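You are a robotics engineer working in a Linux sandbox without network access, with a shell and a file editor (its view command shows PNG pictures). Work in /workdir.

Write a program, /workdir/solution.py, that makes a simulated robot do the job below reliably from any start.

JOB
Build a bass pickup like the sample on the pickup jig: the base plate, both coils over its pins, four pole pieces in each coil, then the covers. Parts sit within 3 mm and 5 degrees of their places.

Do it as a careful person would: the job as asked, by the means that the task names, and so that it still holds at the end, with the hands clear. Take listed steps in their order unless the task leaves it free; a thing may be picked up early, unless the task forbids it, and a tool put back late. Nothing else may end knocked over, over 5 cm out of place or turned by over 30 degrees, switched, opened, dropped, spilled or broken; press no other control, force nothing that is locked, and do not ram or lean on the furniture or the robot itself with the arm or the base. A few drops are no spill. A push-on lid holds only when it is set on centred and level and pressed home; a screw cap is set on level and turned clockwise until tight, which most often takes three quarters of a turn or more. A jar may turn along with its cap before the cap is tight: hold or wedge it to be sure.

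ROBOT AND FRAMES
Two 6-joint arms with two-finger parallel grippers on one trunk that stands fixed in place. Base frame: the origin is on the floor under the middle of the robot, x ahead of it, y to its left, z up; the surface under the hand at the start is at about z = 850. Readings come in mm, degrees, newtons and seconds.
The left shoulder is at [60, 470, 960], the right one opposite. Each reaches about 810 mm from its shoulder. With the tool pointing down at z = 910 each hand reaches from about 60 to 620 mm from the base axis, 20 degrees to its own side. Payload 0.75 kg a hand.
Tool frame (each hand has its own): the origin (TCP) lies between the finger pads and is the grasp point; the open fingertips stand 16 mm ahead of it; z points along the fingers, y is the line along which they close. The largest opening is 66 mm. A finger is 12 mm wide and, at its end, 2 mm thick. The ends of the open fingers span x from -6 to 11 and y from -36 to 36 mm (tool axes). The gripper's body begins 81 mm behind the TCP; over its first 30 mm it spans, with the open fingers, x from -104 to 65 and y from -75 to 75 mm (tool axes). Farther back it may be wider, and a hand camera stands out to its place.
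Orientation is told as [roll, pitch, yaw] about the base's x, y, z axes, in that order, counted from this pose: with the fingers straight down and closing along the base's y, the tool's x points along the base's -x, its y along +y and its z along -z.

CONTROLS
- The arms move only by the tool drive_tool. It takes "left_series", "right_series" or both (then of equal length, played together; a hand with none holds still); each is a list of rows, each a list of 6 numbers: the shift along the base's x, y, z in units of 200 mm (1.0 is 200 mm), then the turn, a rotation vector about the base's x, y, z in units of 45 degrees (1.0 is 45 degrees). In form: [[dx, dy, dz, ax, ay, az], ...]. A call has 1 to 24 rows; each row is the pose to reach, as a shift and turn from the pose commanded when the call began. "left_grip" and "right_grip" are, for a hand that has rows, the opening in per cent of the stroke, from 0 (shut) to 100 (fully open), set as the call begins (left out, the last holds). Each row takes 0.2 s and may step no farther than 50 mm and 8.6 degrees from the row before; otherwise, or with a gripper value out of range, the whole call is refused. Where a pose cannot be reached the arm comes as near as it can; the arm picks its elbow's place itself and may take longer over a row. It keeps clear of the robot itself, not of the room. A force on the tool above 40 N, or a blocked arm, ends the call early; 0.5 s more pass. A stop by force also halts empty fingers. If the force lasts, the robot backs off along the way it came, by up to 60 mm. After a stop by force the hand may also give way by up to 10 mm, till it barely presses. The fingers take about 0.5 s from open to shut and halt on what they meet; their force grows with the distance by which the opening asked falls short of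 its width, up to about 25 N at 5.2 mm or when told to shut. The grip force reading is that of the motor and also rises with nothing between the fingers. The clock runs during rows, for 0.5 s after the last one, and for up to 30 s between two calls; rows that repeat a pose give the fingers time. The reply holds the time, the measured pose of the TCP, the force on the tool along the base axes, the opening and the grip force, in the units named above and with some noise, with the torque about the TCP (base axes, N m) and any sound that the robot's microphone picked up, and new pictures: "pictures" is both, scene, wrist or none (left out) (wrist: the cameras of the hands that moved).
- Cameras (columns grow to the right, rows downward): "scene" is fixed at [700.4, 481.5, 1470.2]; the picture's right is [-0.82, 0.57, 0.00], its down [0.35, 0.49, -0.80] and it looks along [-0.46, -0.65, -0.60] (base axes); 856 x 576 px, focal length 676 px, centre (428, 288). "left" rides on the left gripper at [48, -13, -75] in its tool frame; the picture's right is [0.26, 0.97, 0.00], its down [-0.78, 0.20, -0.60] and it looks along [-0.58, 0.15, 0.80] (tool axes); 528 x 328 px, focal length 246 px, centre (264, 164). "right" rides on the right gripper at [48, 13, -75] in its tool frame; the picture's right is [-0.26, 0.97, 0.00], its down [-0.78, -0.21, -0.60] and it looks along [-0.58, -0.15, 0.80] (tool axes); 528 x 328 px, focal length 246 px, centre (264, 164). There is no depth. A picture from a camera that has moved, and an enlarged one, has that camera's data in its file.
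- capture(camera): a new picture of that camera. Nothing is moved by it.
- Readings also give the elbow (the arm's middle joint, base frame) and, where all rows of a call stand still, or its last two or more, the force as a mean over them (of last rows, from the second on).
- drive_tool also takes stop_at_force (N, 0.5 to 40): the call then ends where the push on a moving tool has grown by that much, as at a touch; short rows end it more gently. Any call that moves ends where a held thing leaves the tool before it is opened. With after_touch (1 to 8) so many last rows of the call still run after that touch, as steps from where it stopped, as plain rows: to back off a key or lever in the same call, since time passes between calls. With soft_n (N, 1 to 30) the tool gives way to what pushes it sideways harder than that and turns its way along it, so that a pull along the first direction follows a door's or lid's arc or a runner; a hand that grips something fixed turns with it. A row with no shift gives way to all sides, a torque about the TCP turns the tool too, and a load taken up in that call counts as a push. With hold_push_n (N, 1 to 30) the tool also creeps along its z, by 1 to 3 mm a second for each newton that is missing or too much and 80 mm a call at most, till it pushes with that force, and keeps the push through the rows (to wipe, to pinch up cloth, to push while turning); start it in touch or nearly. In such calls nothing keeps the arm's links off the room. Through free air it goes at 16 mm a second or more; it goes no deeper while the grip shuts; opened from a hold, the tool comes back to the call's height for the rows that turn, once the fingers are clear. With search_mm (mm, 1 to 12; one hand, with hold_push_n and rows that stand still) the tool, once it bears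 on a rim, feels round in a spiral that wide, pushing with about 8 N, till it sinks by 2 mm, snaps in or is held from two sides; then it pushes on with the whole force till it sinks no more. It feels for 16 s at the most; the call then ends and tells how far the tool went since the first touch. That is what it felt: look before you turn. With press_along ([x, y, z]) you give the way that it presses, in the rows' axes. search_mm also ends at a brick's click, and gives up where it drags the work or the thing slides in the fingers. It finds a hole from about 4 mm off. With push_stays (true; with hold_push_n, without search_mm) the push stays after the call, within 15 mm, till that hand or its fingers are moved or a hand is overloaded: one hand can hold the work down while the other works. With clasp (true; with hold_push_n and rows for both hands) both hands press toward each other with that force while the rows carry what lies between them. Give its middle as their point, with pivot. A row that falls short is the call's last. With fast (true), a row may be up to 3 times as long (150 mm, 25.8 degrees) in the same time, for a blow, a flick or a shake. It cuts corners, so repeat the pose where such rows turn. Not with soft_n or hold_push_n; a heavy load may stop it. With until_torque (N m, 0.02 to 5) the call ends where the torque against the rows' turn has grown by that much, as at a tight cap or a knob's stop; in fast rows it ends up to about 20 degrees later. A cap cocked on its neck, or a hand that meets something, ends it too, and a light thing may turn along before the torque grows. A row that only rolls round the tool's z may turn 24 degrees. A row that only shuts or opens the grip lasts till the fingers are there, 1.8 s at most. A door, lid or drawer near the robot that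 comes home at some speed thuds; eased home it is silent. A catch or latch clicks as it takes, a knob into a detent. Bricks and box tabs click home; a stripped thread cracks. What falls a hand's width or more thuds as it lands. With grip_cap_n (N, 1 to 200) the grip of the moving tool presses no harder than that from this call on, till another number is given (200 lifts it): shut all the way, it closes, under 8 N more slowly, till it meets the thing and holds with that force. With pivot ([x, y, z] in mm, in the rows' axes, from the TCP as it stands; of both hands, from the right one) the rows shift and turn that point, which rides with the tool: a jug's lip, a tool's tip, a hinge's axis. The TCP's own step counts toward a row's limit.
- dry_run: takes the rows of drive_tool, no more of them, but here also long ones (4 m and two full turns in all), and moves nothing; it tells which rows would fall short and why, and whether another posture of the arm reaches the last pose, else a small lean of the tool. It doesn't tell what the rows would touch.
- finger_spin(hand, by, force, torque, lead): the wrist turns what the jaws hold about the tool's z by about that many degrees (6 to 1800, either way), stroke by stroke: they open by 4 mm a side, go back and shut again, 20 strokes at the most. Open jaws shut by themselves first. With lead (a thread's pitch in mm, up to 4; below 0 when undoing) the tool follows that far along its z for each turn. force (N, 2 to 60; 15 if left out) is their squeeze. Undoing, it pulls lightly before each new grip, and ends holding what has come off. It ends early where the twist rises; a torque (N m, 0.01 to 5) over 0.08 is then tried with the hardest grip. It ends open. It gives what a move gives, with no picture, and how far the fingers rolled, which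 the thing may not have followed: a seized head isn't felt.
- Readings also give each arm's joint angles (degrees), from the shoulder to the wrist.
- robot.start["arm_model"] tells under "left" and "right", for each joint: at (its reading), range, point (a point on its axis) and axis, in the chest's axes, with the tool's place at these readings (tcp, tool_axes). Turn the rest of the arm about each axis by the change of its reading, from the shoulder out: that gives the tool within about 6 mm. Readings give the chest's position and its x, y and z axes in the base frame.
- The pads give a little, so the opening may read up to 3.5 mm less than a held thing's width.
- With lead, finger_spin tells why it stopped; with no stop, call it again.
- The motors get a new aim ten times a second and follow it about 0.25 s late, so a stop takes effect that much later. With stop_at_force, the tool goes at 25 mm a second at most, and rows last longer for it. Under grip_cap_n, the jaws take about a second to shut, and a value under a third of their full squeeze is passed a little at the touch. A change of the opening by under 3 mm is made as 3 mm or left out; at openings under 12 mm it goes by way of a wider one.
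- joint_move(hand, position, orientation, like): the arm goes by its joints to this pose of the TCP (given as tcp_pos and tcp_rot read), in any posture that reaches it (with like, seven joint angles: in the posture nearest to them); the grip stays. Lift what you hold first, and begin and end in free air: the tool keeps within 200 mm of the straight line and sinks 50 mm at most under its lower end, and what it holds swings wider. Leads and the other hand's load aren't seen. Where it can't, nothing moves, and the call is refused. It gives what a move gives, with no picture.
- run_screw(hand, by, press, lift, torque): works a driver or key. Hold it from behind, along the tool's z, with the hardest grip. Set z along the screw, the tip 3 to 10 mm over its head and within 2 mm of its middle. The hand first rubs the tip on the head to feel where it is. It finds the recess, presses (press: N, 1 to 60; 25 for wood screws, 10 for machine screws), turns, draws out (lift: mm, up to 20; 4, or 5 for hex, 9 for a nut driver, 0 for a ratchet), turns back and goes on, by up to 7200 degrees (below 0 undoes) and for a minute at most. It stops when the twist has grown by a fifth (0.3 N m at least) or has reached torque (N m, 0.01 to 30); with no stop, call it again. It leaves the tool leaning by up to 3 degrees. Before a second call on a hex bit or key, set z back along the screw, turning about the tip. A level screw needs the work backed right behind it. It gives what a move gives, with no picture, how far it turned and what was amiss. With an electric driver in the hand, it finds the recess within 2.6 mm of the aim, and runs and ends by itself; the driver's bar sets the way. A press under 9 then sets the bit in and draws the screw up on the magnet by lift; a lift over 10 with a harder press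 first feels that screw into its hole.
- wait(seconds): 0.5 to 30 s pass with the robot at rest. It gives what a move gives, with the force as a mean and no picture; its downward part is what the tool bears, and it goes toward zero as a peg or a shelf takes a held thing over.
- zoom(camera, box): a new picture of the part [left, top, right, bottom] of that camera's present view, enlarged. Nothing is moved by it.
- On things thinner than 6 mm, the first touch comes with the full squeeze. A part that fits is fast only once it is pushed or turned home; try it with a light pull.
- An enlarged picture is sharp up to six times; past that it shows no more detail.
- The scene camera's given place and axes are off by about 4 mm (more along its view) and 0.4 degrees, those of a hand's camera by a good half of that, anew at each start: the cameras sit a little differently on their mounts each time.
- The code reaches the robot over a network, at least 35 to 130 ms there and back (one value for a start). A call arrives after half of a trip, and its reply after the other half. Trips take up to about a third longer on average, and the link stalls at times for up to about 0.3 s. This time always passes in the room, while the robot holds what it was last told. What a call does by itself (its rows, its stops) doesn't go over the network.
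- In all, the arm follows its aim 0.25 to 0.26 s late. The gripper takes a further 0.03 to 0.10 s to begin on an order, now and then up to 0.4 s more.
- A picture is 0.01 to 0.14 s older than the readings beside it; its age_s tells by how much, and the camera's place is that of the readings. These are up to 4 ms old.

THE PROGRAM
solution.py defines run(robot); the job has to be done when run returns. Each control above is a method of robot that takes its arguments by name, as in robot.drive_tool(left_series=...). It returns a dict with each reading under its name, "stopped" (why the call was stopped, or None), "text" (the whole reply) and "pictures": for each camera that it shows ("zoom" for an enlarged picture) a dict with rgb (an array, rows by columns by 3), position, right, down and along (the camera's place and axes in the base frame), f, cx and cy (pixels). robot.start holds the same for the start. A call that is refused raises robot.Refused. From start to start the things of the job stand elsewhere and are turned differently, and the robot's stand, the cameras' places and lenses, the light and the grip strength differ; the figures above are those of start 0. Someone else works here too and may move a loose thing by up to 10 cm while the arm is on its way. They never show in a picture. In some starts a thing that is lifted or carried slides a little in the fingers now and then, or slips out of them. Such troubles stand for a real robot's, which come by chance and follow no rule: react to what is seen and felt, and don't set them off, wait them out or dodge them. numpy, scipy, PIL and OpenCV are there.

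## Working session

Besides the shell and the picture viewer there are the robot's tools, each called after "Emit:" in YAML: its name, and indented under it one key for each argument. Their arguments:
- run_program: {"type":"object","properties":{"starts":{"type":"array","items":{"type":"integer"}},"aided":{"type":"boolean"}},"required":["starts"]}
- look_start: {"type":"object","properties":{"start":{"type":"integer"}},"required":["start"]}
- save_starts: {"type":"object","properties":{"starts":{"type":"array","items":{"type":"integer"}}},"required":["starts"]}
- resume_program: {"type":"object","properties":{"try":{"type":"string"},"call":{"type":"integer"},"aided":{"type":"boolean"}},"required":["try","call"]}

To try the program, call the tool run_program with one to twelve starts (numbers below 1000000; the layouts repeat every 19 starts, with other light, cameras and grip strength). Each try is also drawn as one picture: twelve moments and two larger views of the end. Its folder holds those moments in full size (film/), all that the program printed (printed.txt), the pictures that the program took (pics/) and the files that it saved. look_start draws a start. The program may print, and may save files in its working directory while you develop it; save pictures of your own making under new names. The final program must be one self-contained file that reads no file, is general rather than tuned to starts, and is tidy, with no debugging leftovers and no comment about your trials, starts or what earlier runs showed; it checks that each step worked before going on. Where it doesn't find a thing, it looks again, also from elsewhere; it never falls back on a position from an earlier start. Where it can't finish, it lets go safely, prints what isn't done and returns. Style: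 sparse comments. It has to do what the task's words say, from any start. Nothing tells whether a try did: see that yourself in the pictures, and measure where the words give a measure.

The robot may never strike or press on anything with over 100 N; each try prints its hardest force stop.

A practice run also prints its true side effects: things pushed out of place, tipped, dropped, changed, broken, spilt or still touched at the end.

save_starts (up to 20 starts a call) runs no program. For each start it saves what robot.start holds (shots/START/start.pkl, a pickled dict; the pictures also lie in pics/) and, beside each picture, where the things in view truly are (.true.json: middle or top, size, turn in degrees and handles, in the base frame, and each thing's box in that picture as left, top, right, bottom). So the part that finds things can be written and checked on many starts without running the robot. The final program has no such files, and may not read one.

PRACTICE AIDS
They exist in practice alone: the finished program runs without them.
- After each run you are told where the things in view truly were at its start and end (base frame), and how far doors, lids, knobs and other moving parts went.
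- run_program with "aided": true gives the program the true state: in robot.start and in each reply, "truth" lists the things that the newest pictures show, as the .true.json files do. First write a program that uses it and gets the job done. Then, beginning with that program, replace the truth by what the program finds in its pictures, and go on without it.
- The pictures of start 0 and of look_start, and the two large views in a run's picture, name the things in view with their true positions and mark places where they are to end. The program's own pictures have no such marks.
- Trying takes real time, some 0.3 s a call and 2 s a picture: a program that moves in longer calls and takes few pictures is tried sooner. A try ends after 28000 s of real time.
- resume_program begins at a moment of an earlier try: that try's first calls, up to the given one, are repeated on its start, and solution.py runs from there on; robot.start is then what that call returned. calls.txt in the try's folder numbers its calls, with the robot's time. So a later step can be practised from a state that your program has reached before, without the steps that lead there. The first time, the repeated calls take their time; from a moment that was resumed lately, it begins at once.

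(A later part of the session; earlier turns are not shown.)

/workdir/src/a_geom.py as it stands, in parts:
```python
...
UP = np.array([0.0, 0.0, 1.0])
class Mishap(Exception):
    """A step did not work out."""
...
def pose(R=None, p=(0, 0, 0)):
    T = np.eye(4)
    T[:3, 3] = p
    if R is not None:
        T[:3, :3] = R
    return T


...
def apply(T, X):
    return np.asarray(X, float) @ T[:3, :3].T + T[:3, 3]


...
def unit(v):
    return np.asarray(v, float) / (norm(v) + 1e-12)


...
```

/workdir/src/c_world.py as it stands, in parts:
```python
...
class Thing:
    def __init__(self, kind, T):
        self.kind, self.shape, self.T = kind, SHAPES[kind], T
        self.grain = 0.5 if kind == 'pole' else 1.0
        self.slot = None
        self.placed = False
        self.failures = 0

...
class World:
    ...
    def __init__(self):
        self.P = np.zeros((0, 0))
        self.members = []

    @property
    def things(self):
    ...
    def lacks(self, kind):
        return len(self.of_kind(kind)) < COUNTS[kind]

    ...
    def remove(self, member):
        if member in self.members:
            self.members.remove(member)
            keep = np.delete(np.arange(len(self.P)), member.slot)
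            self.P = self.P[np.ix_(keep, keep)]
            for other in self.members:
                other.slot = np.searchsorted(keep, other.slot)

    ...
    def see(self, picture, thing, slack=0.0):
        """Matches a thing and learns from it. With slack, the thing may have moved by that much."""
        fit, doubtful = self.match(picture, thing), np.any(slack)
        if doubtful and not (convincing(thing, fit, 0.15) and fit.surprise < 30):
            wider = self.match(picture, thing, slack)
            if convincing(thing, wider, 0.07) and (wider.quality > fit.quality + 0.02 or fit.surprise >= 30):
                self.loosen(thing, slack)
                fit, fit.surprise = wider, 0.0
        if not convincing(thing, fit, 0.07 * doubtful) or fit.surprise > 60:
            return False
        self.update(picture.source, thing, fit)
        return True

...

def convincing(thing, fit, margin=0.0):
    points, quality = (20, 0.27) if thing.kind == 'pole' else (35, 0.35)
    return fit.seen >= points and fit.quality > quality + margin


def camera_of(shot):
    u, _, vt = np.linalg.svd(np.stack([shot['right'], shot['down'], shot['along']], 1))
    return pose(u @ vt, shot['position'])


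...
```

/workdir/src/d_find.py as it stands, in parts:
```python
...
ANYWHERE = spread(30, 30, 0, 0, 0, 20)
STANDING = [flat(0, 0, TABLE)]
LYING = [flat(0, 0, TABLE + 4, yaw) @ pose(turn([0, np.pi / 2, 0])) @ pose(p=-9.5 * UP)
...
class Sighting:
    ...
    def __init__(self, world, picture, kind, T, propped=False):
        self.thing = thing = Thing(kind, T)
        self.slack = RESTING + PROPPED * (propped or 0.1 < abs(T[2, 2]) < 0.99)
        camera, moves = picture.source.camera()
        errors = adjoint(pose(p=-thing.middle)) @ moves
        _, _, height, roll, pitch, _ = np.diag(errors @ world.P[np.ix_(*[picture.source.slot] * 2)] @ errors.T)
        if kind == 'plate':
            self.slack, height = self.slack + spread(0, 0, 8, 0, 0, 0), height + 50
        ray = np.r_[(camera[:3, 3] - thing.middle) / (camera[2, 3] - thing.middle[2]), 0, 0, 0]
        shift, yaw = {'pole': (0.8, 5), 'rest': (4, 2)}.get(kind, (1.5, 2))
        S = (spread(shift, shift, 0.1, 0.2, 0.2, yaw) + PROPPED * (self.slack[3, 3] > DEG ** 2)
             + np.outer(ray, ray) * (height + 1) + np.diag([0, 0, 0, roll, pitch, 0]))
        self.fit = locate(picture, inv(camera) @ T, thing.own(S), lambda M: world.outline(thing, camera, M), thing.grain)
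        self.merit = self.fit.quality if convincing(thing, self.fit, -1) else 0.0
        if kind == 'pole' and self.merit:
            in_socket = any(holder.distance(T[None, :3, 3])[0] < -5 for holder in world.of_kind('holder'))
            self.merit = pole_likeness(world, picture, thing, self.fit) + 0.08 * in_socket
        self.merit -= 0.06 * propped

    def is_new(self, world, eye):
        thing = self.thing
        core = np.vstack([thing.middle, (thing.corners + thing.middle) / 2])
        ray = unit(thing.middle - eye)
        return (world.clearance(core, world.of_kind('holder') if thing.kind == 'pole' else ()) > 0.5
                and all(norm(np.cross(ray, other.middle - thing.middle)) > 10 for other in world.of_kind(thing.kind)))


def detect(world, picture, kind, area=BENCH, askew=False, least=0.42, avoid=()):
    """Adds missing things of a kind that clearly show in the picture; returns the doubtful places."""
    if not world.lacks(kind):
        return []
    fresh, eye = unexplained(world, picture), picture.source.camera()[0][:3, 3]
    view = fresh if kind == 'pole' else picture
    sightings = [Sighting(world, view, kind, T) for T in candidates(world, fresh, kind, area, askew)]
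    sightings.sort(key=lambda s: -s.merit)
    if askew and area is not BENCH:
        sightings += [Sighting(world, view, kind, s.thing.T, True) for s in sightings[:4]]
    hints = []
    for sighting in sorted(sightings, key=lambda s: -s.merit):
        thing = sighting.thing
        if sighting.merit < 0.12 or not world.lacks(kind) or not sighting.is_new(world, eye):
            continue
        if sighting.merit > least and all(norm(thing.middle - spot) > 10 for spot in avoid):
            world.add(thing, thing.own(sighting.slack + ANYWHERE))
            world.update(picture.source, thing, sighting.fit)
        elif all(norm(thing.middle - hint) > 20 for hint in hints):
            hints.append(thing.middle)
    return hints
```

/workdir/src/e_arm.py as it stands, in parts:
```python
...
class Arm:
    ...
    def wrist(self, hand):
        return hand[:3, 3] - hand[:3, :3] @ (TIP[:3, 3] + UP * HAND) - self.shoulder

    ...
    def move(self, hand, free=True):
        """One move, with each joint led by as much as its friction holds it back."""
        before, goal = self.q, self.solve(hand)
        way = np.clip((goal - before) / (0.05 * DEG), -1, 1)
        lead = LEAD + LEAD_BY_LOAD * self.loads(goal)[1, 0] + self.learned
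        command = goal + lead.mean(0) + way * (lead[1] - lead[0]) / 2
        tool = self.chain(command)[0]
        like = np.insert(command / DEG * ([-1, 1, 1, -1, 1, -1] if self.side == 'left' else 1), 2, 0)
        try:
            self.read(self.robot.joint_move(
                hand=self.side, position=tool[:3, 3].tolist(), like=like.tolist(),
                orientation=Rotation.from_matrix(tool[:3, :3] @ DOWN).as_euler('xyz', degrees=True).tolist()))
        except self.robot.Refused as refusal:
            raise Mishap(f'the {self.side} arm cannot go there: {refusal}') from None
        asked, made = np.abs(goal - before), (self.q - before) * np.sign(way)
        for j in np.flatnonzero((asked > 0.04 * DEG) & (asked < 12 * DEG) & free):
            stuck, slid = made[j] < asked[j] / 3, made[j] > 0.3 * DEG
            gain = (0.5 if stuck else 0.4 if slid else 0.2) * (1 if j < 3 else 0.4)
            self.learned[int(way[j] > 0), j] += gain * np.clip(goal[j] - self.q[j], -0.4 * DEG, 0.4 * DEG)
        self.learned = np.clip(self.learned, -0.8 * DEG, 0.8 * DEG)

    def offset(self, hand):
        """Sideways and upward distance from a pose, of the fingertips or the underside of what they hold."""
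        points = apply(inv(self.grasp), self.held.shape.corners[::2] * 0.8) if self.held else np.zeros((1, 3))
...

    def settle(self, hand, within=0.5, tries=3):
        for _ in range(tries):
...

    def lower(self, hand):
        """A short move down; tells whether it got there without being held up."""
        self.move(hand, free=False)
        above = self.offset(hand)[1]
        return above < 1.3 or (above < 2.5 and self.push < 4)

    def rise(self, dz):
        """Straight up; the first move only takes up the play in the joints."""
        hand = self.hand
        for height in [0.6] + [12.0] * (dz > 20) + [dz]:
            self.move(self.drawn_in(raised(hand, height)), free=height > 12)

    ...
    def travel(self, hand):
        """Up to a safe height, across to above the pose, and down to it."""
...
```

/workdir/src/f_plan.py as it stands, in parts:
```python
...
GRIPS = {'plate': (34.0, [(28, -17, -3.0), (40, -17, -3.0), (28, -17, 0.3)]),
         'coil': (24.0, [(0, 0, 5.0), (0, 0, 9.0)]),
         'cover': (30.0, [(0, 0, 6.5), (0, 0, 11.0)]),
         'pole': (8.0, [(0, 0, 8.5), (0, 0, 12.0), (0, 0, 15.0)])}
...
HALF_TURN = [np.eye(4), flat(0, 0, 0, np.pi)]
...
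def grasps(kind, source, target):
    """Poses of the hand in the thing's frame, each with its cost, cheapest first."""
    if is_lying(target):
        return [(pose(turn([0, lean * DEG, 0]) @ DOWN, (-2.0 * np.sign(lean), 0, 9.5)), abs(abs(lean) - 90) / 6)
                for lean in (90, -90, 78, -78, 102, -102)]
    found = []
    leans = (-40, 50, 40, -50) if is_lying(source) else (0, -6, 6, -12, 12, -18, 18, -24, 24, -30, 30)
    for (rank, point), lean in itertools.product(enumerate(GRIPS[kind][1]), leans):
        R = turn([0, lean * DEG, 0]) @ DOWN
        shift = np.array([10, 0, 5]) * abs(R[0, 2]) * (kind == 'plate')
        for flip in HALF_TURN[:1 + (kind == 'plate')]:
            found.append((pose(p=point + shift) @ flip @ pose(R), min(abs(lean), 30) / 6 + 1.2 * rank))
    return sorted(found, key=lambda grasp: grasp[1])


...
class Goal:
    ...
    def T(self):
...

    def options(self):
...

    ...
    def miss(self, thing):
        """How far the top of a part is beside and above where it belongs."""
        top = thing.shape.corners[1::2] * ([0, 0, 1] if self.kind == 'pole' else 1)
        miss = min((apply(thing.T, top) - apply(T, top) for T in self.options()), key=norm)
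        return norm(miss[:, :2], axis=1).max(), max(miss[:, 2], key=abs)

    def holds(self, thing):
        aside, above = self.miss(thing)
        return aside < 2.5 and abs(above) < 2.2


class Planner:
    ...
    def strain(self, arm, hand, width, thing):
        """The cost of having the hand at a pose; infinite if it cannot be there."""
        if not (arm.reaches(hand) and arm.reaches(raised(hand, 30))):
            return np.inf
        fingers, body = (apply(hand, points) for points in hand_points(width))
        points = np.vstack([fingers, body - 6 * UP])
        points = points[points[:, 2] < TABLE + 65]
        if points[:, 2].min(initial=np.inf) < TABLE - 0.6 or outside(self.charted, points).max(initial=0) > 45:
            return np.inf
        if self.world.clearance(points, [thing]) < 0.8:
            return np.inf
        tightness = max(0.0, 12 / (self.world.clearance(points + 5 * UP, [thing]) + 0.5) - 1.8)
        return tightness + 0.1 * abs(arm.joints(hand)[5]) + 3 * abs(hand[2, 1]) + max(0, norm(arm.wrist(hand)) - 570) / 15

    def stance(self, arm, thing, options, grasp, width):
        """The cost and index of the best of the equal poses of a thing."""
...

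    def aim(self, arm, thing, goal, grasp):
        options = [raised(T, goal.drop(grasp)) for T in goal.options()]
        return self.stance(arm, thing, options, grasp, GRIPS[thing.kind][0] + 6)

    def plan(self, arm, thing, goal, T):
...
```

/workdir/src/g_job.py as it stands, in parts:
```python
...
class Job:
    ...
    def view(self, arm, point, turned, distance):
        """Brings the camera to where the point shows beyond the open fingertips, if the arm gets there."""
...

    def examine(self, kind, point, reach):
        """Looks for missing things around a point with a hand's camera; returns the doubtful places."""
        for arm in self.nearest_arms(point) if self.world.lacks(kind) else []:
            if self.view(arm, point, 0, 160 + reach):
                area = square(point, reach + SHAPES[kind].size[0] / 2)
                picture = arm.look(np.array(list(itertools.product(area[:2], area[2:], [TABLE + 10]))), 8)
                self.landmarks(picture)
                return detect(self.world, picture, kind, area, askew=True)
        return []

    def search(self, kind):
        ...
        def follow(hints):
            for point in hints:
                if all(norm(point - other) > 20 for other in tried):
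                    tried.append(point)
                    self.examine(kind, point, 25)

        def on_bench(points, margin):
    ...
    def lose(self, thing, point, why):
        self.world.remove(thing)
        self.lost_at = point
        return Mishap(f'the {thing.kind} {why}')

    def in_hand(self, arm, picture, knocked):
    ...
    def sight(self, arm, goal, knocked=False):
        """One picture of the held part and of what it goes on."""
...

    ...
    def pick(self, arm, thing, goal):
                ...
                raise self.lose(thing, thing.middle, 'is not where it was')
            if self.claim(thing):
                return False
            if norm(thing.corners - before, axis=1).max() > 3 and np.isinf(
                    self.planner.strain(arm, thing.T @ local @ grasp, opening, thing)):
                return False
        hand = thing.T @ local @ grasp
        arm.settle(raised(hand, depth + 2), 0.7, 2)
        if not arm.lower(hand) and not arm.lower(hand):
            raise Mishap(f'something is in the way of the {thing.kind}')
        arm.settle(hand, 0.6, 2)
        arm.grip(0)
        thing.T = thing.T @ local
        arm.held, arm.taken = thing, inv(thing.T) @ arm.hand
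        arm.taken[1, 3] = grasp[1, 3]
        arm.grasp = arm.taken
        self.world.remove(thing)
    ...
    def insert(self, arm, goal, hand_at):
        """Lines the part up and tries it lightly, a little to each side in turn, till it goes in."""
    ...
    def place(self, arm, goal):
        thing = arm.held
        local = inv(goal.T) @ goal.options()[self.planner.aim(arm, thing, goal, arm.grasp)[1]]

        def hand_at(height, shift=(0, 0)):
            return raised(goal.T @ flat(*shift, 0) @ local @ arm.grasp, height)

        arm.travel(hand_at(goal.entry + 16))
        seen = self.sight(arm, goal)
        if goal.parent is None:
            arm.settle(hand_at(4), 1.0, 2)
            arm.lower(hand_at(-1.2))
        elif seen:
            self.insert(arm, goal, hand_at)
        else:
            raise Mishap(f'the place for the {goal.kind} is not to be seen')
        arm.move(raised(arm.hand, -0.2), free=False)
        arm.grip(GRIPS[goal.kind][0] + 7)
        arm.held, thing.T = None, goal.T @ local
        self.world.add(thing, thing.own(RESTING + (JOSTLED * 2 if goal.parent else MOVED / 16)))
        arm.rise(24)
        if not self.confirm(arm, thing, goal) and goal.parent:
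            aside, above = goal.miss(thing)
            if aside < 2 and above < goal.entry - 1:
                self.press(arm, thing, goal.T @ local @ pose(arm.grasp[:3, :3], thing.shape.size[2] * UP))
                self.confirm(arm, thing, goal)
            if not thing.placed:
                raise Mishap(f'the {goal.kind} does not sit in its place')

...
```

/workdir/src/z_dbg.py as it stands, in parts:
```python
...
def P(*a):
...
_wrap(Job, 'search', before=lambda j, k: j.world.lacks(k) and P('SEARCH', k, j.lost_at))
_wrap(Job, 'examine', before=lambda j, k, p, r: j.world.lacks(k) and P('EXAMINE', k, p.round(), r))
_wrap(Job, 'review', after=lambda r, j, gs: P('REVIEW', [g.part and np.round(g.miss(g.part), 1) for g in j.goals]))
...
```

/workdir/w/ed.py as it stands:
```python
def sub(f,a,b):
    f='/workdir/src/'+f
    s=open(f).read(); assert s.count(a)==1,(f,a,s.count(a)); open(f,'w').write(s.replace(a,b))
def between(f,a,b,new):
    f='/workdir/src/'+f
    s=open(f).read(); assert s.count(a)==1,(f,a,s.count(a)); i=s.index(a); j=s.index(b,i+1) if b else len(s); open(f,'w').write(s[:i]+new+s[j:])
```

View /workdir/w/m1.png

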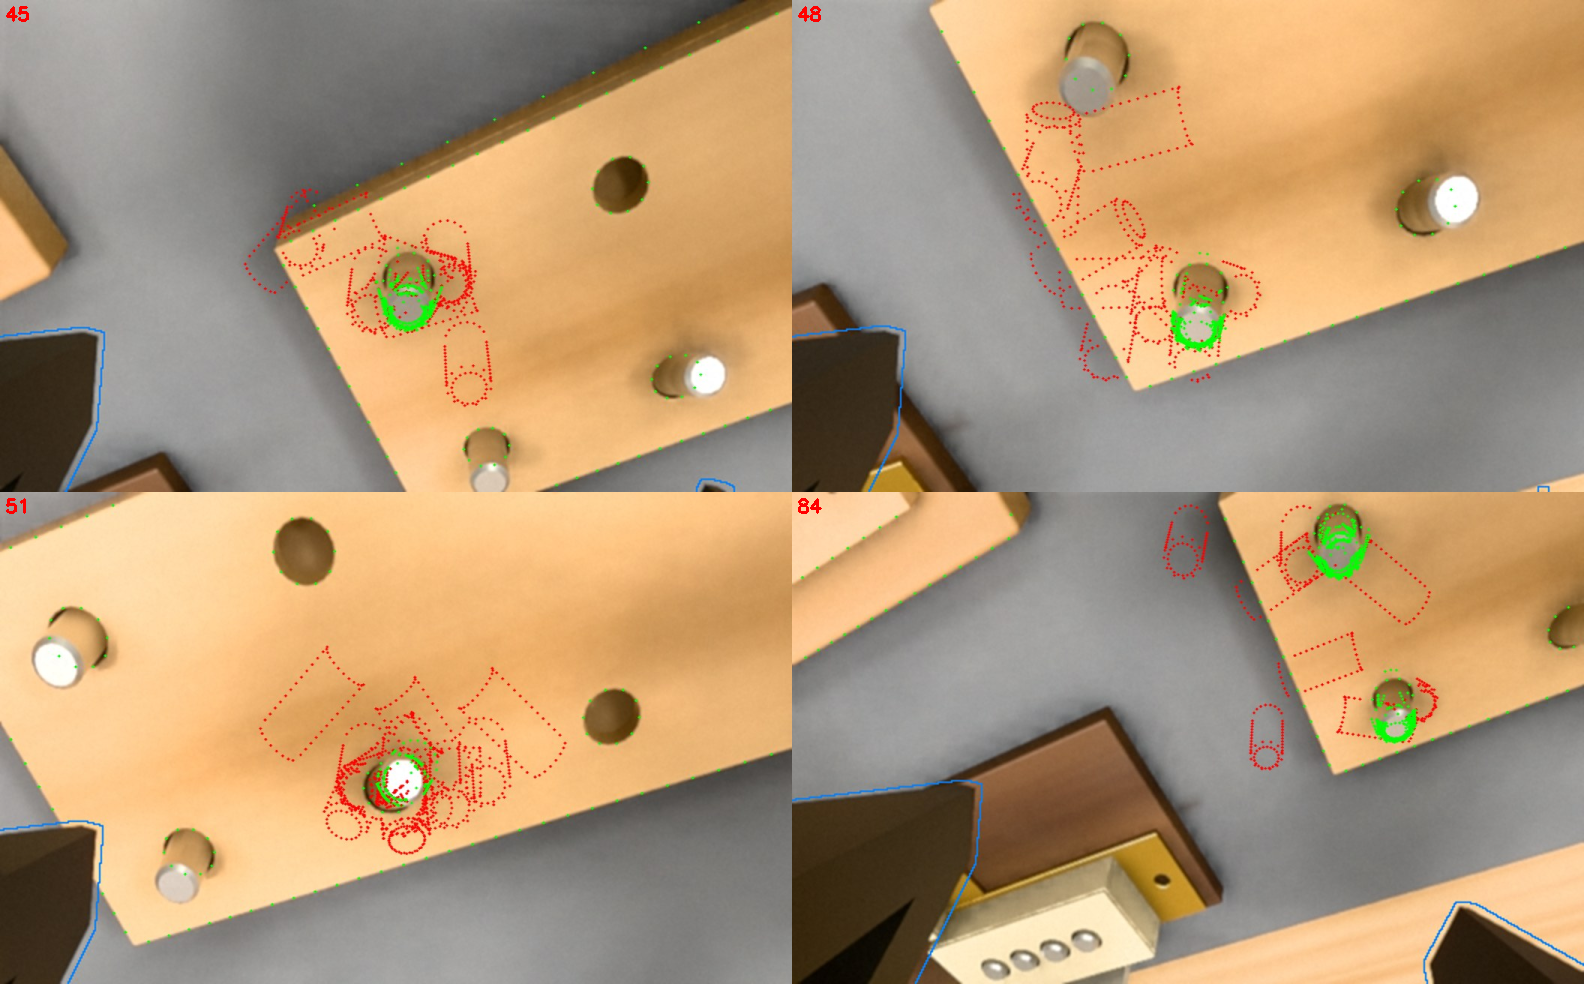

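View /workdir/w/m.png

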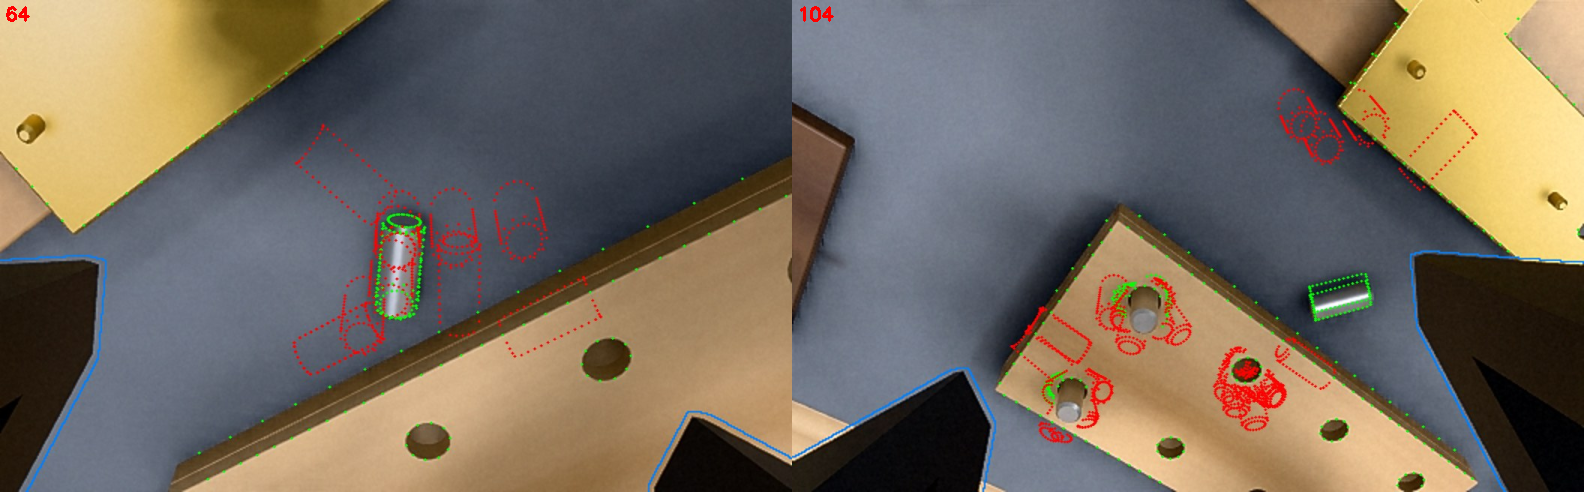

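```bash
cd /workdir/w; cat > e1.py <<'EOF'
from ed import *
sub('e_arm.py', "for height in [0.6] + [12.0] * (dz > 20) + [dz]:", "for height in (0.6, 12.0, dz) if dz > 20 else (0.6, dz):")
sub('e_arm.py', "gain = (0.5 if stuck else 0.4 if slid else 0.2) * (1 if j < 3 else 0.4)", "gain = (0.2 if stuck or slid else 0.1) * (1 if j < 3 else 0.5)")
between('e_arm.py', "    def lower(self, hand):", "    def rise(", '''    def lower(self, hand):
        """A short move down; tells whether it got there without being held up."""
        for limit in 1.3, 1.8:
            self.move(hand, free=False)
            above = self.offset(hand)[1]
            if above < limit or (above < 2.4 and self.push < 4):
                return True
        return False

''')
sub('g_job.py', "if not arm.lower(hand) and not arm.lower(hand):", "if not arm.lower(hand):")
sub('f_plan.py', """        for flip in HALF_TURN[:1 + (kind == 'plate')]:
            found.append((pose(p=point + shift) @ flip @ pose(R), min(abs(lean), 30) / 6 + 1.2 * rank))
""", """        found.append((pose(R, point + shift), min(abs(lean), 30) / 6 + 1.2 * rank))
""")
sub('f_plan.py', "max(miss[:, 2], key=abs)", "miss[:, 2].max()")
sub('f_plan.py', "return aside < 2.5 and abs(above) < 2.2", "return aside < 2.5 and -2.5 < above < 2.2")
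sub('f_plan.py', "max(0, norm(arm.wrist(hand)) - 570) / 15", "max(0, norm(arm.wrist(hand)) - 560) / 15")
sub('f_plan.py', """        return self.stance(arm, thing, options, grasp, GRIPS[thing.kind][0] + 6)
""", """        cost, k = self.stance(arm, thing, options, grasp, GRIPS[thing.kind][0] + 6)
        stretch = max(0, norm(arm.wrist(options[k] @ grasp)) - 540) / 12
        return cost + stretch * bool(goal.parent), k
""")
sub('c_world.py', """        self.grain = 0.5 if kind == 'pole' else 1.0
""", """        self.grain, self.enough, self.faintest = (0.5, 20, 0.22) if kind == 'pole' else (1.0, 35, 0.35)
""")
between('c_world.py', "def convincing(", "def camera_of", '''def convincing(thing, fit, margin=0.0):
    return fit.quality > thing.faintest + margin + 0.01 * max(0, thing.enough - fit.seen)


''')
sub('c_world.py', "not (convincing(thing, fit, 0.15) and fit.surprise < 30)", "not (convincing(thing, fit, 0.2) and fit.surprise < 30)")
sub('c_world.py', "if convincing(thing, wider, 0.07) and (wider.quality > fit.quality + 0.02 or fit.surprise >= 30):", "if convincing(thing, wider, 0.12) and (wider.quality > fit.quality + 0.06 or fit.surprise >= 30):")
sub('c_world.py', """        self.members = []
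""", """        self.members = []
        self.clues = []
""")
sub('d_find.py', "self.merit = self.fit.quality if convincing(thing, self.fit, -1) else 0.0", "self.merit = self.fit.quality if self.fit.seen >= thing.enough else 0.0")
sub('d_find.py', """        self.merit -= 0.06 * propped

""", """        self.merit -= 0.06 * propped
        self.T, self.ray = camera @ self.fit.M, unit(ray[:3])
        if self.merit > CHANCE:
            self.merit += max([clue.merit - CHANCE for clue in world.clues if self.confirms(clue)], default=0.0)

    def confirms(self, other):
        \"\"\"Whether the same was seen in the same place from another side.\"\"\"
        middles = [apply(s.T, UP * s.thing.shape.size[2] / 2) for s in (self, other)]
        return (other.thing.kind == self.thing.kind and norm(middles[0] - middles[1]) < 5
                and abs(self.T[:3, 2] @ other.T[:3, 2]) > 0.95 and self.ray @ other.ray < 0.97)

""")
sub('d_find.py', "STANDING = [", "CHANCE = 0.2\nSTANDING = [")
sub('d_find.py', "if sighting.merit < 0.12 or", "if sighting.merit < CHANCE or")
sub('d_find.py', """        elif all(norm(thing.middle - hint) > 20 for hint in hints):
            hints.append(thing.middle)
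""", """        else:
            world.clues.append(sighting)
            if all(norm(thing.middle - hint) > 20 for hint in hints):
                hints.append(thing.middle)
""")
sub('g_job.py', "def examine(self, kind, point, reach):", "def examine(self, kind, point, reach, turned=0):")
sub('g_job.py', "if self.view(arm, point, 0, 160 + reach):", "if self.view(arm, point, turned, 160 + reach):")
sub('g_job.py', """                    self.examine(kind, point, 25)
""", """                    for turned in 0, 70, -70:
                        if not self.examine(kind, point, 25, turned):
                            break
""")
sub('g_job.py', """        self.world.remove(thing)
        self.lost_at = point
""", """        self.world.remove(thing)
        self.world.clues.clear()
        self.lost_at = point
""")
sub('g_job.py', """        arm.travel(hand_at(goal.entry + 16))
        seen = self.sight(arm, goal)
        if goal.parent is None:
            arm.settle(hand_at(4), 1.0, 2)
            arm.lower(hand_at(-1.2))
        elif seen:
            self.insert(arm, goal, hand_at)
        else:
            raise Mishap(f'the place for the {goal.kind} is not to be seen')
""", """        for height in 16, 45:
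            arm.travel(hand_at(goal.entry + height))
            if self.sight(arm, goal) or goal.parent is None:
                break
        else:
            raise Mishap(f'the place for the {goal.kind} is not to be seen')
        if goal.parent:
            self.insert(arm, goal, hand_at)
        else:
            arm.settle(hand_at(4), 1.0, 2)
            arm.lower(hand_at(-1.2))
""")
sub('z_dbg.py', "before=lambda j, k, p, r: j.world.lacks(k) and P('EXAMINE', k, p.round(), r))", "before=lambda j, k, p, r, t=0: j.world.lacks(k) and P('EXAMINE', k, p.round(), r, t))")
EOF
python3 e1.py && ./build.sh; cat t6.py; cat lib.py | head -40
```

```text
1641 ../solution.py
from lib import *
from st import truth
import pickle,time
NM={'base plate':'plate','pickup coil':'coil','pickup cover':'cover','pole piece holder':'holder','sample pickup':'sample','pole piece':'pole','plate rest':'rest'}
class R: pass
def setup(s):
    r=R(); r.start=pickle.load(open(f'../shots/{s}/start.pkl','rb')); j=Job(r); w=j.world
    for t in truth(s):
        if t['name'] not in NM: continue
        k=NM[t['name']]; c=t['centre']; T=flat(c[0],c[1],863 if k=='plate' else 858 if k=='pole' and c[2]>862 else 850,t['yaw']*DEG)
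        if k=='pole' and c[2]<856: T=flat(c[0],c[1],854,135*DEG)@pose(turn([0,np.pi/2,0]))@pose(p=-9.5*UP)
        w.add(Thing(k,T),RESTING)
        if k=='sample': jig=w.add(Thing('jig',flat(c[0]-128,c[1],850,np.pi/2)),RESTING)
    j.planner.chart(Picture.of(r.start['pictures']['scene'],j.scene))
    return j,w,jig
def fill(j,goal,o):
    w=j.world; pl=j.planner
    for _ in range(4):
        best=np.inf,None,None,None
        for th in sorted([t for t in w.of_kind(goal.kind) if not t.placed],key=lambda t:norm(t.middle-goal.T[:3,3])):
            if best[0]>9: best=min(best,(*pl.route(th,goal),th),key=lambda r:r[0])
        if best[3] is None: o.append('FAIL %s %s'%(th.kind,th.T[:3,3])); break
        c,arm,stop,th=best
        g=pl.plan(arm,th,stop,th.T); o.append('%s%d/%.0f%s%s%s'%(arm.side[0],round(np.arccos(-g[1][2,2])/DEG),g[0],'t' if g[3]<GRIPS[th.kind][0]+7 else '','' if th.kind!='pole' or g[1][2,3]==8.5 else 'z%d'%g[1][2,3],'' if stop is goal else '>(%d,%d)'%tuple(stop.T[:2,3])))
        th.T=stop.T
        if stop is goal: break
    th.T=goal.T; th.placed=True; return th
if __name__=='__main__':
  for s in map(int,sys.argv[1:]):
    t0=time.time(); j,w,jig=setup(s); o=[]
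    plate=fill(j,Goal('plate',flat(0,0,20),jig),o); o.append('|')
    coils=[fill(j,Goal('coil',flat(30*s_,-17*s_,3),plate),o) for s_ in SIDES]; o.append('|')
    for coil,x in itertools.product(coils,BORES): fill(j,Goal('pole',flat(x,0,0),coil),o)
    o.append('|')
    for coil in coils: fill(j,Goal('cover',np.eye(4),coil),o)
    print(s,'%.0fs'%(time.time()-t0),*o)
import glob,sys
for f in sorted(glob.glob('/workdir/src/[a-y]_*.py')): exec(compile(open(f).read(),f,'exec'))
np.set_printoptions(precision=2,suppress=True,linewidth=200)
def campose(p):
    u,_,vt=np.linalg.svd(np.stack([p['right'],p['down'],p['along']],1)); return pose(u@vt,p['position'])
```

```bash
cd /workdir/w; export OMP_NUM_THREADS=1 OPENBLAS_NUM_THREADS=1; (python3 t6.py 0 1 2 3 4 5 6 7 8 9 > o1.txt 2>&1 &) ; python3 t6.py 10 11 12 13 14 15 16 17 18 > o2.txt 2>&1; sleep 20; cat o1.txt o2.txt | sed 's/>([-0-9,]*)/>/g'
```

```text
10 40s r0/0 | r0/2t r0/0 | r0/1 r6/1 r0/0 l0/1z15> r0/0 r12/2 r18/4 l0/0> r0/0 l0/0> r0/0 | r0/0 r0/0
11 12s l12/2 | r6/1 r0/0 | l18/4 l18/3 l12/2 l12/2 l30/5 l24/5 l24/4 l18/4 | r6/1 r0/0
12 43s r6/3 | r0/0 r0/0 | r18/4 r30/3z12> r24/5 r0/0 l24/4 l0/0> r6/2 l0/0> r6/2 l0/0> r6/2 l0/0> r6/2 | r0/0 r0/0
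13 3s r0/0 | r0/0 r0/0 | r0/0 r6/2 r6/2 r0/0 r6/1 r24/4 r12/3 r24/5 | r0/0 r0/0
14 54s r6/1 | r0/0 r0/0 | r18/4 r24/6z12 r24/4 l18/3z15> r0/0 l6/0> r0/0 l6/0> r0/0 l6/0> r0/0 l6/0> r0/0 | r0/0 r0/0
15 32s r6/1 | r0/0 r0/0 | r18/5 r30/3z12> r0/0 r30/5 r12/2 r18/3 l6/1> r0/0 l6/1> r0/0 l6/1> r0/0 | r0/0 r0/0
16 5s r0/0 | r0/0 r0/0 | r12/3 r18/4 r18/3 r0/0 r30/5 r30/5 l24/2> r0/0 l12/1> r0/0 | r0/0 r0/0
17 24s r0/0 | r0/0 r0/0 | r6/2 r18/3 r12/3 r0/0 l30/4z15> r0/0 r24/5 l24/2> r0/0 l24/2> r0/0 | r0/0 r0/0
18 57s r24/4 | r0/0 r0/0 | r18/4 r30/3z12> r0/0 l24/5 l24/6z12 l0/0> r0/1 l0/0> r0/1 l0/0> r0/1 l0/0> r0/1 | r0/0 r0/0
```

```bash
cd /workdir/w; sleep 60; cat o1.txt | sed 's/>([-0-9,]*)/>/g'
```

```text
(no output)
```

```bash
cd /workdir/w; ps aux | grep t6 | head; cat o1.txt; export OMP_NUM_THREADS=1 OPENBLAS_NUM_THREADS=1; (python3 t6.py 0 1 2 3 4 > o1.txt 2>&1) & python3 t6.py 5 6 7 8 9 > o2.txt 2>&1; wait; cat o1.txt o2.txt | sed 's/>([-0-9,]*)/>/g'
```

```text
agent     4245  0.0  0.0   4320  2664 ?        S    10:07   0:00 grep t6
0 14s r0/0 | r0/0 r0/0 | r0/0 r6/2 r0/1 r18/3 l12/1> r12/2 l12/1> r12/2 l12/1> r12/2 l12/1> r12/2 | r0/0 r0/0
1 104s r12/3 | r0/0 r0/0 | r30/3z12> l30/3z12> r0/0 l30/2z12> r0/0 r0/1 l6/0> r6/2 l6/0> r6/1 l6/0> r6/1 l6/0> r6/1 l6/0> r6/1 | r6/2 r0/0
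2 83s r12/3 | r0/0 r0/0 | r18/4 r18/5 l24/5 l24/4 l0/0> r0/0 l0/0> r0/0 l0/0> r0/0 l0/0> r0/0 | r0/0 r0/0
3 39s r0/0 | r0/0 r0/0 | r6/1 r12/2 r12/3 r0/0 r6/1 r24/5 l12/2z15> r0/0 l12/1> r0/0 | r0/0 r0/0
4 34s r0/0 | r0/0 r0/0 | r12/3 r18/4 l50/2> r0/0 r0/0 r30/5 l30/2> r0/0 l30/2> r0/0 l30/2> r0/0 | r0/3t r0/0
 29s r0/0 | r0/0 r0/0 | r0/0 r6/2 r6/1 r0/0 r12/3 r24/5 l0/0> r0/0 l0/0> r0/0 | r0/0 r0/0
6 119s r30/5 | r12/2 r0/0 | l18/1> r6/2 l30/2z12> r12/2 l18/1> r12/3 r30/6 l30/4z15> r0/0 l0/0> r6/1 l0/0> r6/1 l0/0> r6/1 | r12/2 r0/0
7 48s r0/0 | r0/0 r0/0 | r12/2 r18/3 r18/4 r18/4 l6/1> r0/0 l6/1> r0/0 l6/1> r0/0 l6/1> r0/0 | r0/0 r0/0
8 175s l30/6 | r24/5 r0/1 | l12/1> r24/4 l30/8z12 l30/8z12 l30/6 l12/1> r0/0 l12/1> r0/1 l12/1> r6/1 l12/1> r6/2 | r24/5 r12/3
9 66s l18/4 | r12/2 r0/0 | l0/0> r12/2 l18/5 l24/4 l18/6z12 l0/0> r12/2 l0/0> r12/2 l30/6 l30/5 | r12/3 r0/0
5 39s r0/0 | r0/0 r0/0 | r0/0 r6/2 r6/1 r0/0 r12/3 r24/5 l0/0> r0/0 l0/0> r0/0 | r0/0 r0/0
6 194s r30/5 | r12/2 r0/0 | l18/1> r6/2 l30/2z12> r12/2 l18/1> r12/3 r30/6 l30/4z15> r0/0 l0/0> r6/1 l0/0> r6/1 l0/0> r6/1 | r12/2 r0/0
7 52s r0/0 | r0/0 r0/0 | r12/2 r18/3 r18/4 r18/4 l6/1> r0/0 l6/1> r0/0 l6/1> r0/0 l6/1> r0/0 | r0/0 r0/0
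8 106s l30/6 | r24/5 r0/1 | l12/1> r24/4 l30/8z12 l30/8z12 l30/6 l12/1> r0/0 l12/1> r0/1 l12/1> r6/1 l12/1> r6/2 | r24/5 r12/3
9 43s l18/4 | r12/2 r0/0 | l0/0> r12/2 l18/5 l24/4 l18/6z12 l0/0> r12/2 l0/0> r12/2 l30/6 l30/5 | r12/3 r0/0
```

Emit:
run_program:
  starts: [0,4,6,8,9,13]
  aided: true

```text
start 0: the program ran to its end; ended at 663 s after 664 calls; force stops 0; side effects: none; picture: runs/012_start0/film.png
truly, at the start (base frame, mm): base plate middle [358.0, -41.0, 867.0], turned -83.0 degrees; pickup coil middle [304.0, -284.0, 857.0], turned 56.0 degrees; pickup cover middle [458.0, -545.0, 858.0], turned -158.0 degrees; pole piece middle [419.0, 115.0, 859.0], turned -102.0 degrees; pole piece middle [499.0, 97.0, 859.0], turned -14.0 degrees; pole piece middle [422.0, -43.0, 859.0], turned -103.0 degrees; pole piece middle [455.0, -95.0, 867.0], turned -90.0 degrees; pickup coil middle [450.0, -431.0, 857.0], turned -26.0 degrees; pickup cover middle [536.0, -457.0, 858.0], turned -167.0 degrees; pole piece middle [319.0, 79.0, 859.0], turned 73.0 degrees; pole piece middle [454.0, 135.0, 859.0], turned -10.0 degrees; pole piece middle [492.0, 126.0, 859.0], turned 106.0 degrees; pole piece middle [495.0, -95.0, 867.0], turned -90.0 degrees; plate rest middle [358.0, -41.0, 856.0], turned -83.0 degrees; pole piece holder middle [475.0, -35.0, 857.0], turned -90.0 degrees; sample pickup middle [511.0, -250.0, 877.0], turned -90.0 degrees
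truly, at the end (base frame, mm): base plate middle [385.0, -250.0, 875.0], turned 90.0 degrees; pickup coil middle [402.0, -219.0, 881.0], turned 90.0 degrees; pickup cover middle [369.0, -279.0, 882.0], turned -90.0 degrees; pole piece middle [369.0, -297.0, 883.0], turned 74.0 degrees; pole piece middle [402.0, -201.0, 883.0], turned -164.0 degrees; pole piece middle [402.0, -226.0, 883.0], turned 136.0 degrees; pole piece middle [402.0, -238.0, 883.0], turned -160.0 degrees; pickup coil middle [369.0, -279.0, 881.0], turned 90.0 degrees; pickup cover middle [402.0, -220.0, 882.0], turned -90.0 degrees; pole piece middle [402.0, -214.0, 883.0], turned -76.0 degrees; pole piece middle [368.0, -285.0, 883.0], turned -153.0 degrees; pole piece middle [369.0, -273.0, 883.0], turned -57.0 degrees; pole piece middle [369.0, -261.0, 883.0], turned 161.0 degrees; sample pickup middle [511.0, -250.0, 877.0], turned -90.0 degrees; nine-volt battery middle [635.0, -415.0, 874.0], turned -117.0 degrees
truly, parts that move: workbox handle turns from 0 (shut) to 72 (open) degrees: -0 at the start, -0 to -0 on the way, -0 at the end
Trying again: the right arm cannot go there: it found no way there; nothing moved

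start 4: the program ran to its end; ended at 1281 s after 1004 calls; force stops 0; side effects: none; picture: runs/012_start4/film.png
truly, at the start (base frame, mm): base plate middle [362.0, -10.0, 867.0], turned -91.0 degrees; pickup coil middle [328.0, -362.0, 857.0], turned 83.0 degrees; pickup cover middle [429.0, -356.0, 858.0], turned 108.0 degrees; pole piece middle [304.0, 5.0, 859.0], turned 81.0 degrees; pole piece middle [414.0, 161.0, 859.0], turned 21.0 degrees; pole piece middle [460.0, 144.0, 859.0], turned -80.0 degrees; pole piece middle [466.0, -28.0, 867.0], turned -94.0 degrees; pickup coil middle [368.0, -441.0, 857.0], turned 161.0 degrees; pickup cover middle [318.0, -219.0, 858.0], turned -82.0 degrees; pole piece middle [404.0, 95.0, 859.0], turned 123.0 degrees; pole piece middle [516.0, 166.0, 859.0], turned 54.0 degrees; pole piece middle [438.0, 25.0, 854.0], turned -130.0 degrees; pole piece middle [506.0, -31.0, 867.0], turned -94.0 degrees; plate rest middle [362.0, -10.0, 856.0], turned -91.0 degrees; sample pickup middle [511.0, -200.0, 877.0], turned -90.0 degrees; pole piece holder middle [491.0, 30.0, 857.0], turned -94.0 degrees
truly, at the end (base frame, mm): base plate middle [385.0, -200.0, 875.0], turned 90.0 degrees; pickup coil middle [403.0, -169.0, 881.0], turned 90.0 degrees; pickup cover middle [369.0, -230.0, 882.0], turned -90.0 degrees; pole piece middle [402.0, -163.0, 883.0], turned 118.0 degrees; pole piece middle [369.0, -236.0, 883.0], turned 45.0 degrees; pole piece middle [368.0, -248.0, 883.0], turned -49.0 degrees; pole piece middle [402.0, -187.0, 883.0], turned -45.0 degrees; pickup coil middle [369.0, -230.0, 881.0], turned -90.0 degrees; pickup cover middle [402.0, -170.0, 882.0], turned -90.0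 degrees; pole piece middle [403.0, -151.0, 883.0], turned -16.0 degrees; pole piece middle [369.0, -224.0, 883.0], turned 55.0 degrees; pole piece middle [368.0, -212.0, 883.0], turned -91.0 degrees; pole piece middle [403.0, -175.0, 884.0], turned -43.0 degrees; sample pickup middle [511.0, -200.0, 877.0], turned -90.0 degrees; nine-volt battery middle [635.0, -365.0, 874.0], turned -117.0 degrees
truly, parts that move: workbox handle turns from 0 (shut) to 72 (open) degrees: -0 at the start, -0 to -0 on the way, -0 at the end; test button slides from 0 (shut) to 4 (open) mm: -0 at the start, -0 to -0 on the way, -0 at the end
Trying again: the pole is not where it was

start 6: the program ran to its end; ended at 848 s after 800 calls; force stops 0; side effects: none; picture: runs/012_start6/film.png
truly, at the start (base frame, mm): base plate middle [418.0, 108.0, 867.0], turned -91.0 degrees; pickup coil middle [575.0, -249.0, 857.0], turned 97.0 degrees; pickup cover middle [357.0, -52.0, 858.0], turned 111.0 degrees; pole piece middle [360.0, 134.0, 859.0], turned 139.0 degrees; pole piece middle [445.0, 230.0, 859.0], turned -139.0 degrees; pole piece middle [568.0, 139.0, 859.0], turned -55.0 degrees; pole piece middle [505.0, 55.0, 867.0], turned -90.0 degrees; pickup coil middle [486.0, -369.0, 857.0], turned 54.0 degrees; pickup cover middle [467.0, -274.0, 858.0], turned 98.0 degrees; pole piece middle [538.0, 257.0, 859.0], turned -68.0 degrees; pole piece middle [429.0, 283.0, 859.0], turned 150.0 degrees; pole piece middle [545.0, 95.0, 867.0], turned -90.0 degrees; pole piece middle [545.0, 55.0, 867.0], turned -90.0 degrees; plate rest middle [418.0, 108.0, 856.0], turned -91.0 degrees; pole piece holder middle [525.0, 115.0, 857.0], turned -90.0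 degrees; sample pickup middle [561.0, -100.0, 877.0], turned -90.0 degrees
truly, at the end (base frame, mm): base plate middle [435.0, -100.0, 875.0], turned -90.0 degrees; pickup coil middle [417.0, -131.0, 881.0], turned -90.0 degrees; pickup cover middle [417.0, -131.0, 882.0], turned 91.0 degrees; pole piece middle [417.0, -113.0, 883.0], turned 149.0 degrees; pole piece middle [451.0, -53.0, 883.0], turned -64.0 degrees; pole piece middle [451.0, -65.0, 883.0], turned -78.0 degrees; pole piece middle [417.0, -149.0, 883.0], turned -76.0 degrees; pickup coil middle [452.0, -70.0, 881.0], turned -90.0 degrees; pickup cover middle [452.0, -70.0, 882.0], turned -90.0 degrees; pole piece middle [452.0, -76.0, 883.0], turned -129.0 degrees; pole piece middle [452.0, -88.0, 883.0], turned 132.0 degrees; pole piece middle [417.0, -125.0, 883.0], turned -80.0 degrees; pole piece middle [417.0, -136.0, 883.0], turned -41.0 degrees

start 8: the program ran to its end; ended at 874 s after 770 calls; force stops 0; side effects: none; picture: runs/012_start8/film.png
truly, at the start (base frame, mm): base plate middle [410.0, 165.0, 867.0], turned -90.0 degrees; pickup coil middle [363.0, -80.0, 857.0], turned 63.0 degrees; pickup cover middle [590.0, -182.0, 858.0], turned -146.0 degrees; pole piece middle [543.0, 147.0, 868.0], turned -43.0 degrees; pole piece middle [382.0, 264.0, 859.0], turned -3.0 degrees; pole piece middle [541.0, 305.0, 859.0], turned 105.0 degrees; pole piece middle [505.0, 105.0, 867.0], turned -90.0 degrees; pickup coil middle [449.0, -270.0, 857.0], turned -155.0 degrees; pickup cover middle [446.0, -196.0, 858.0], turned 145.0 degrees; pole piece middle [483.0, 292.0, 859.0], turned 45.0 degrees; pole piece middle [468.0, 233.0, 859.0], turned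 165.0 degrees; pole piece middle [341.0, 181.0, 859.0], turned -148.0 degrees; pole piece middle [545.0, 105.0, 867.0], turned -90.0 degrees; plate rest middle [410.0, 165.0, 856.0], turned -90.0 degrees; pole piece holder middle [525.0, 165.0, 857.0], turned -90.0 degrees; sample pickup middle [561.0, -50.0, 877.0], turned -90.0 degrees
truly, at the end (base frame, mm): base plate middle [435.0, -50.0, 875.0], turned 90.0 degrees; pickup coil middle [453.0, -21.0, 881.0], turned 90.0 degrees; pickup cover middle [418.0, -80.0, 882.0], turned -90.0 degrees; pole piece middle [453.0, -27.0, 883.0], turned -41.0 degrees; pole piece middle [418.0, -98.0, 883.0], turned 12.0 degrees; pole piece middle [418.0, -74.0, 883.0], turned 77.0 degrees; pole piece middle [452.0, -39.0, 883.0], turned 19.0 degrees; pickup coil middle [418.0, -80.0, 881.0], turned -90.0 degrees; pickup cover middle [453.0, -20.0, 882.0], turned -90.0 degrees; pole piece middle [418.0, -86.0, 883.0], turned -169.0 degrees; pole piece middle [452.0, -3.0, 883.0], turned -8.0 degrees; pole piece middle [453.0, -15.0, 883.0], turned 1.0 degrees; pole piece middle [418.0, -62.0, 883.0], turned -59.0 degrees; plate rest middle [410.0, 165.0, 856.0], turned -90.0 degrees
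Trying again: the left arm cannot go there: it found no way there; nothing moved
Trying again: the cover is not where it was

start 9: the program ran to its end; ended at 621 s after 651 calls; force stops 0; side effects: none; picture: runs/012_start9/film.png
truly, at the start (base frame, mm): base plate middle [347.0, 160.0, 867.0], turned -92.0 degrees; pickup coil middle [337.0, -239.0, 857.0], turned -110.0 degrees; pickup cover middle [495.0, -349.0, 858.0], turned -2.0 degrees; pole piece middle [415.0, 203.0, 859.0], turned 34.0 degrees; pole piece middle [326.0, 280.0, 859.0], turned 175.0 degrees; pole piece middle [331.0, 333.0, 859.0], turned 84.0 degrees; pole piece middle [455.0, 105.0, 867.0], turned -90.0 degrees; pickup coil middle [544.0, -242.0, 857.0], turned -146.0 degrees; pickup cover middle [453.0, -195.0, 858.0], turned 83.0 degrees; pole piece middle [519.0, 164.0, 859.0], turned 103.0 degrees; pole piece middle [413.0, 141.0, 859.0], turned -96.0 degrees; pole piece middle [516.0, 301.0, 859.0], turned 125.0 degrees; pole piece middle [495.0, 105.0, 867.0], turned -90.0 degrees; plate rest middle [347.0, 160.0, 856.0], turned -92.0 degrees; sample pickup middle [511.0, -50.0, 877.0], turned -90.0 degrees; pole piece holder middle [475.0, 165.0, 857.0], turned -90.0 degrees
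truly, at the end (base frame, mm): base plate middle [385.0, -50.0, 875.0], turned 90.0 degrees; pickup coil middle [403.0, -19.0, 881.0], turned 90.0 degrees; pickup cover middle [368.0, -79.0, 882.0], turned 91.0 degrees; pole piece middle [402.0, -38.0, 883.0], turned -16.0 degrees; pole piece middle [368.0, -97.0, 883.0], turned 173.0 degrees; pole piece middle [368.0, -73.0, 883.0], turned -158.0 degrees; pole piece middle [403.0, -2.0, 883.0], turned -46.0 degrees; pickup coil middle [368.0, -80.0, 881.0], turned -90.0 degrees; pickup cover middle [403.0, -19.0, 882.0], turned -90.0 degrees; pole piece middle [402.0, -25.0, 883.0], turned 19.0 degrees; pole piece middle [402.0, -13.0, 883.0], turned -130.0 degrees; pole piece middle [368.0, -85.0, 883.0], turned 135.0 degrees; pole piece middle [368.0, -61.0, 883.0], turned -26.0 degrees; plate rest middle [347.0, 160.0, 856.0], turned -92.0 degrees; pole piece holder middle [475.0, 165.0, 857.0], turned -90.0 degrees
Trying again: the left arm cannot go there: it found no way there; nothing moved

start 13: the program ran to its end; ended at 470 s after 540 calls; force stops 0; side effects: none; picture: runs/012_start13/film.png
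truly, at the start (base frame, mm): base plate middle [360.0, -35.0, 867.0], turned -90.0 degrees; pickup coil middle [544.0, -409.0, 857.0], turned 160.0 degrees; pickup cover middle [435.0, -381.0, 858.0], turned 10.0 degrees; pole piece middle [298.0, 46.0, 859.0], turned -71.0 degrees; pole piece middle [415.0, 57.0, 859.0], turned -88.0 degrees; pole piece middle [425.0, -22.0, 859.0], turned -172.0 degrees; pole piece middle [473.0, -110.0, 867.0], turned -92.0 degrees; pickup coil middle [352.0, -486.0, 857.0], turned 69.0 degrees; pickup cover middle [458.0, -504.0, 858.0], turned -115.0 degrees; pole piece middle [376.0, 95.0, 859.0], turned -150.0 degrees; pole piece middle [296.0, -20.0, 859.0], turned -70.0 degrees; pole piece middle [306.0, 81.0, 859.0], turned 140.0 degrees; pole piece middle [513.0, -112.0, 867.0], turned -92.0 degrees; plate rest middle [360.0, -35.0, 856.0], turned -90.0 degrees; sample pickup middle [511.0, -250.0, 877.0], turned -90.0 degrees; pole piece holder middle [496.0, -51.0, 857.0], turned -92.0 degrees
truly, at the end (base frame, mm): base plate middle [385.0, -250.0, 875.0], turned 90.0 degrees; pickup coil middle [403.0, -219.0, 881.0], turned -90.0 degrees; pickup cover middle [403.0, -219.0, 882.0], turned 90.0 degrees; pole piece middle [368.0, -298.0, 883.0], turned 160.0 degrees; pole piece middle [368.0, -285.0, 883.0], turned 136.0 degrees; pole piece middle [403.0, -213.0, 883.0], turned 70.0 degrees; pole piece middle [403.0, -237.0, 883.0], turned 179.0 degrees; pickup coil middle [369.0, -279.0, 881.0], turned 90.0 degrees; pickup cover middle [369.0, -279.0, 882.0], turned -90.0 degrees; pole piece middle [369.0, -261.0, 883.0], turned -101.0 degrees; pole piece middle [403.0, -201.0, 883.0], turned -42.0 degrees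; pole piece middle [369.0, -273.0, 883.0], turned -164.0 degrees; pole piece middle [403.0, -226.0, 883.0], turned -45.0 degrees; sample pickup middle [511.0, -250.0, 877.0], turned -90.0 degrees; nine-volt battery middle [635.0, -415.0, 874.0], turned -117.0 degrees
truly, parts that move: workbox handle turns from 0 (shut) to 72 (open) degrees: -0 at the start, -0 to -0 on the way, -0 at the end
```

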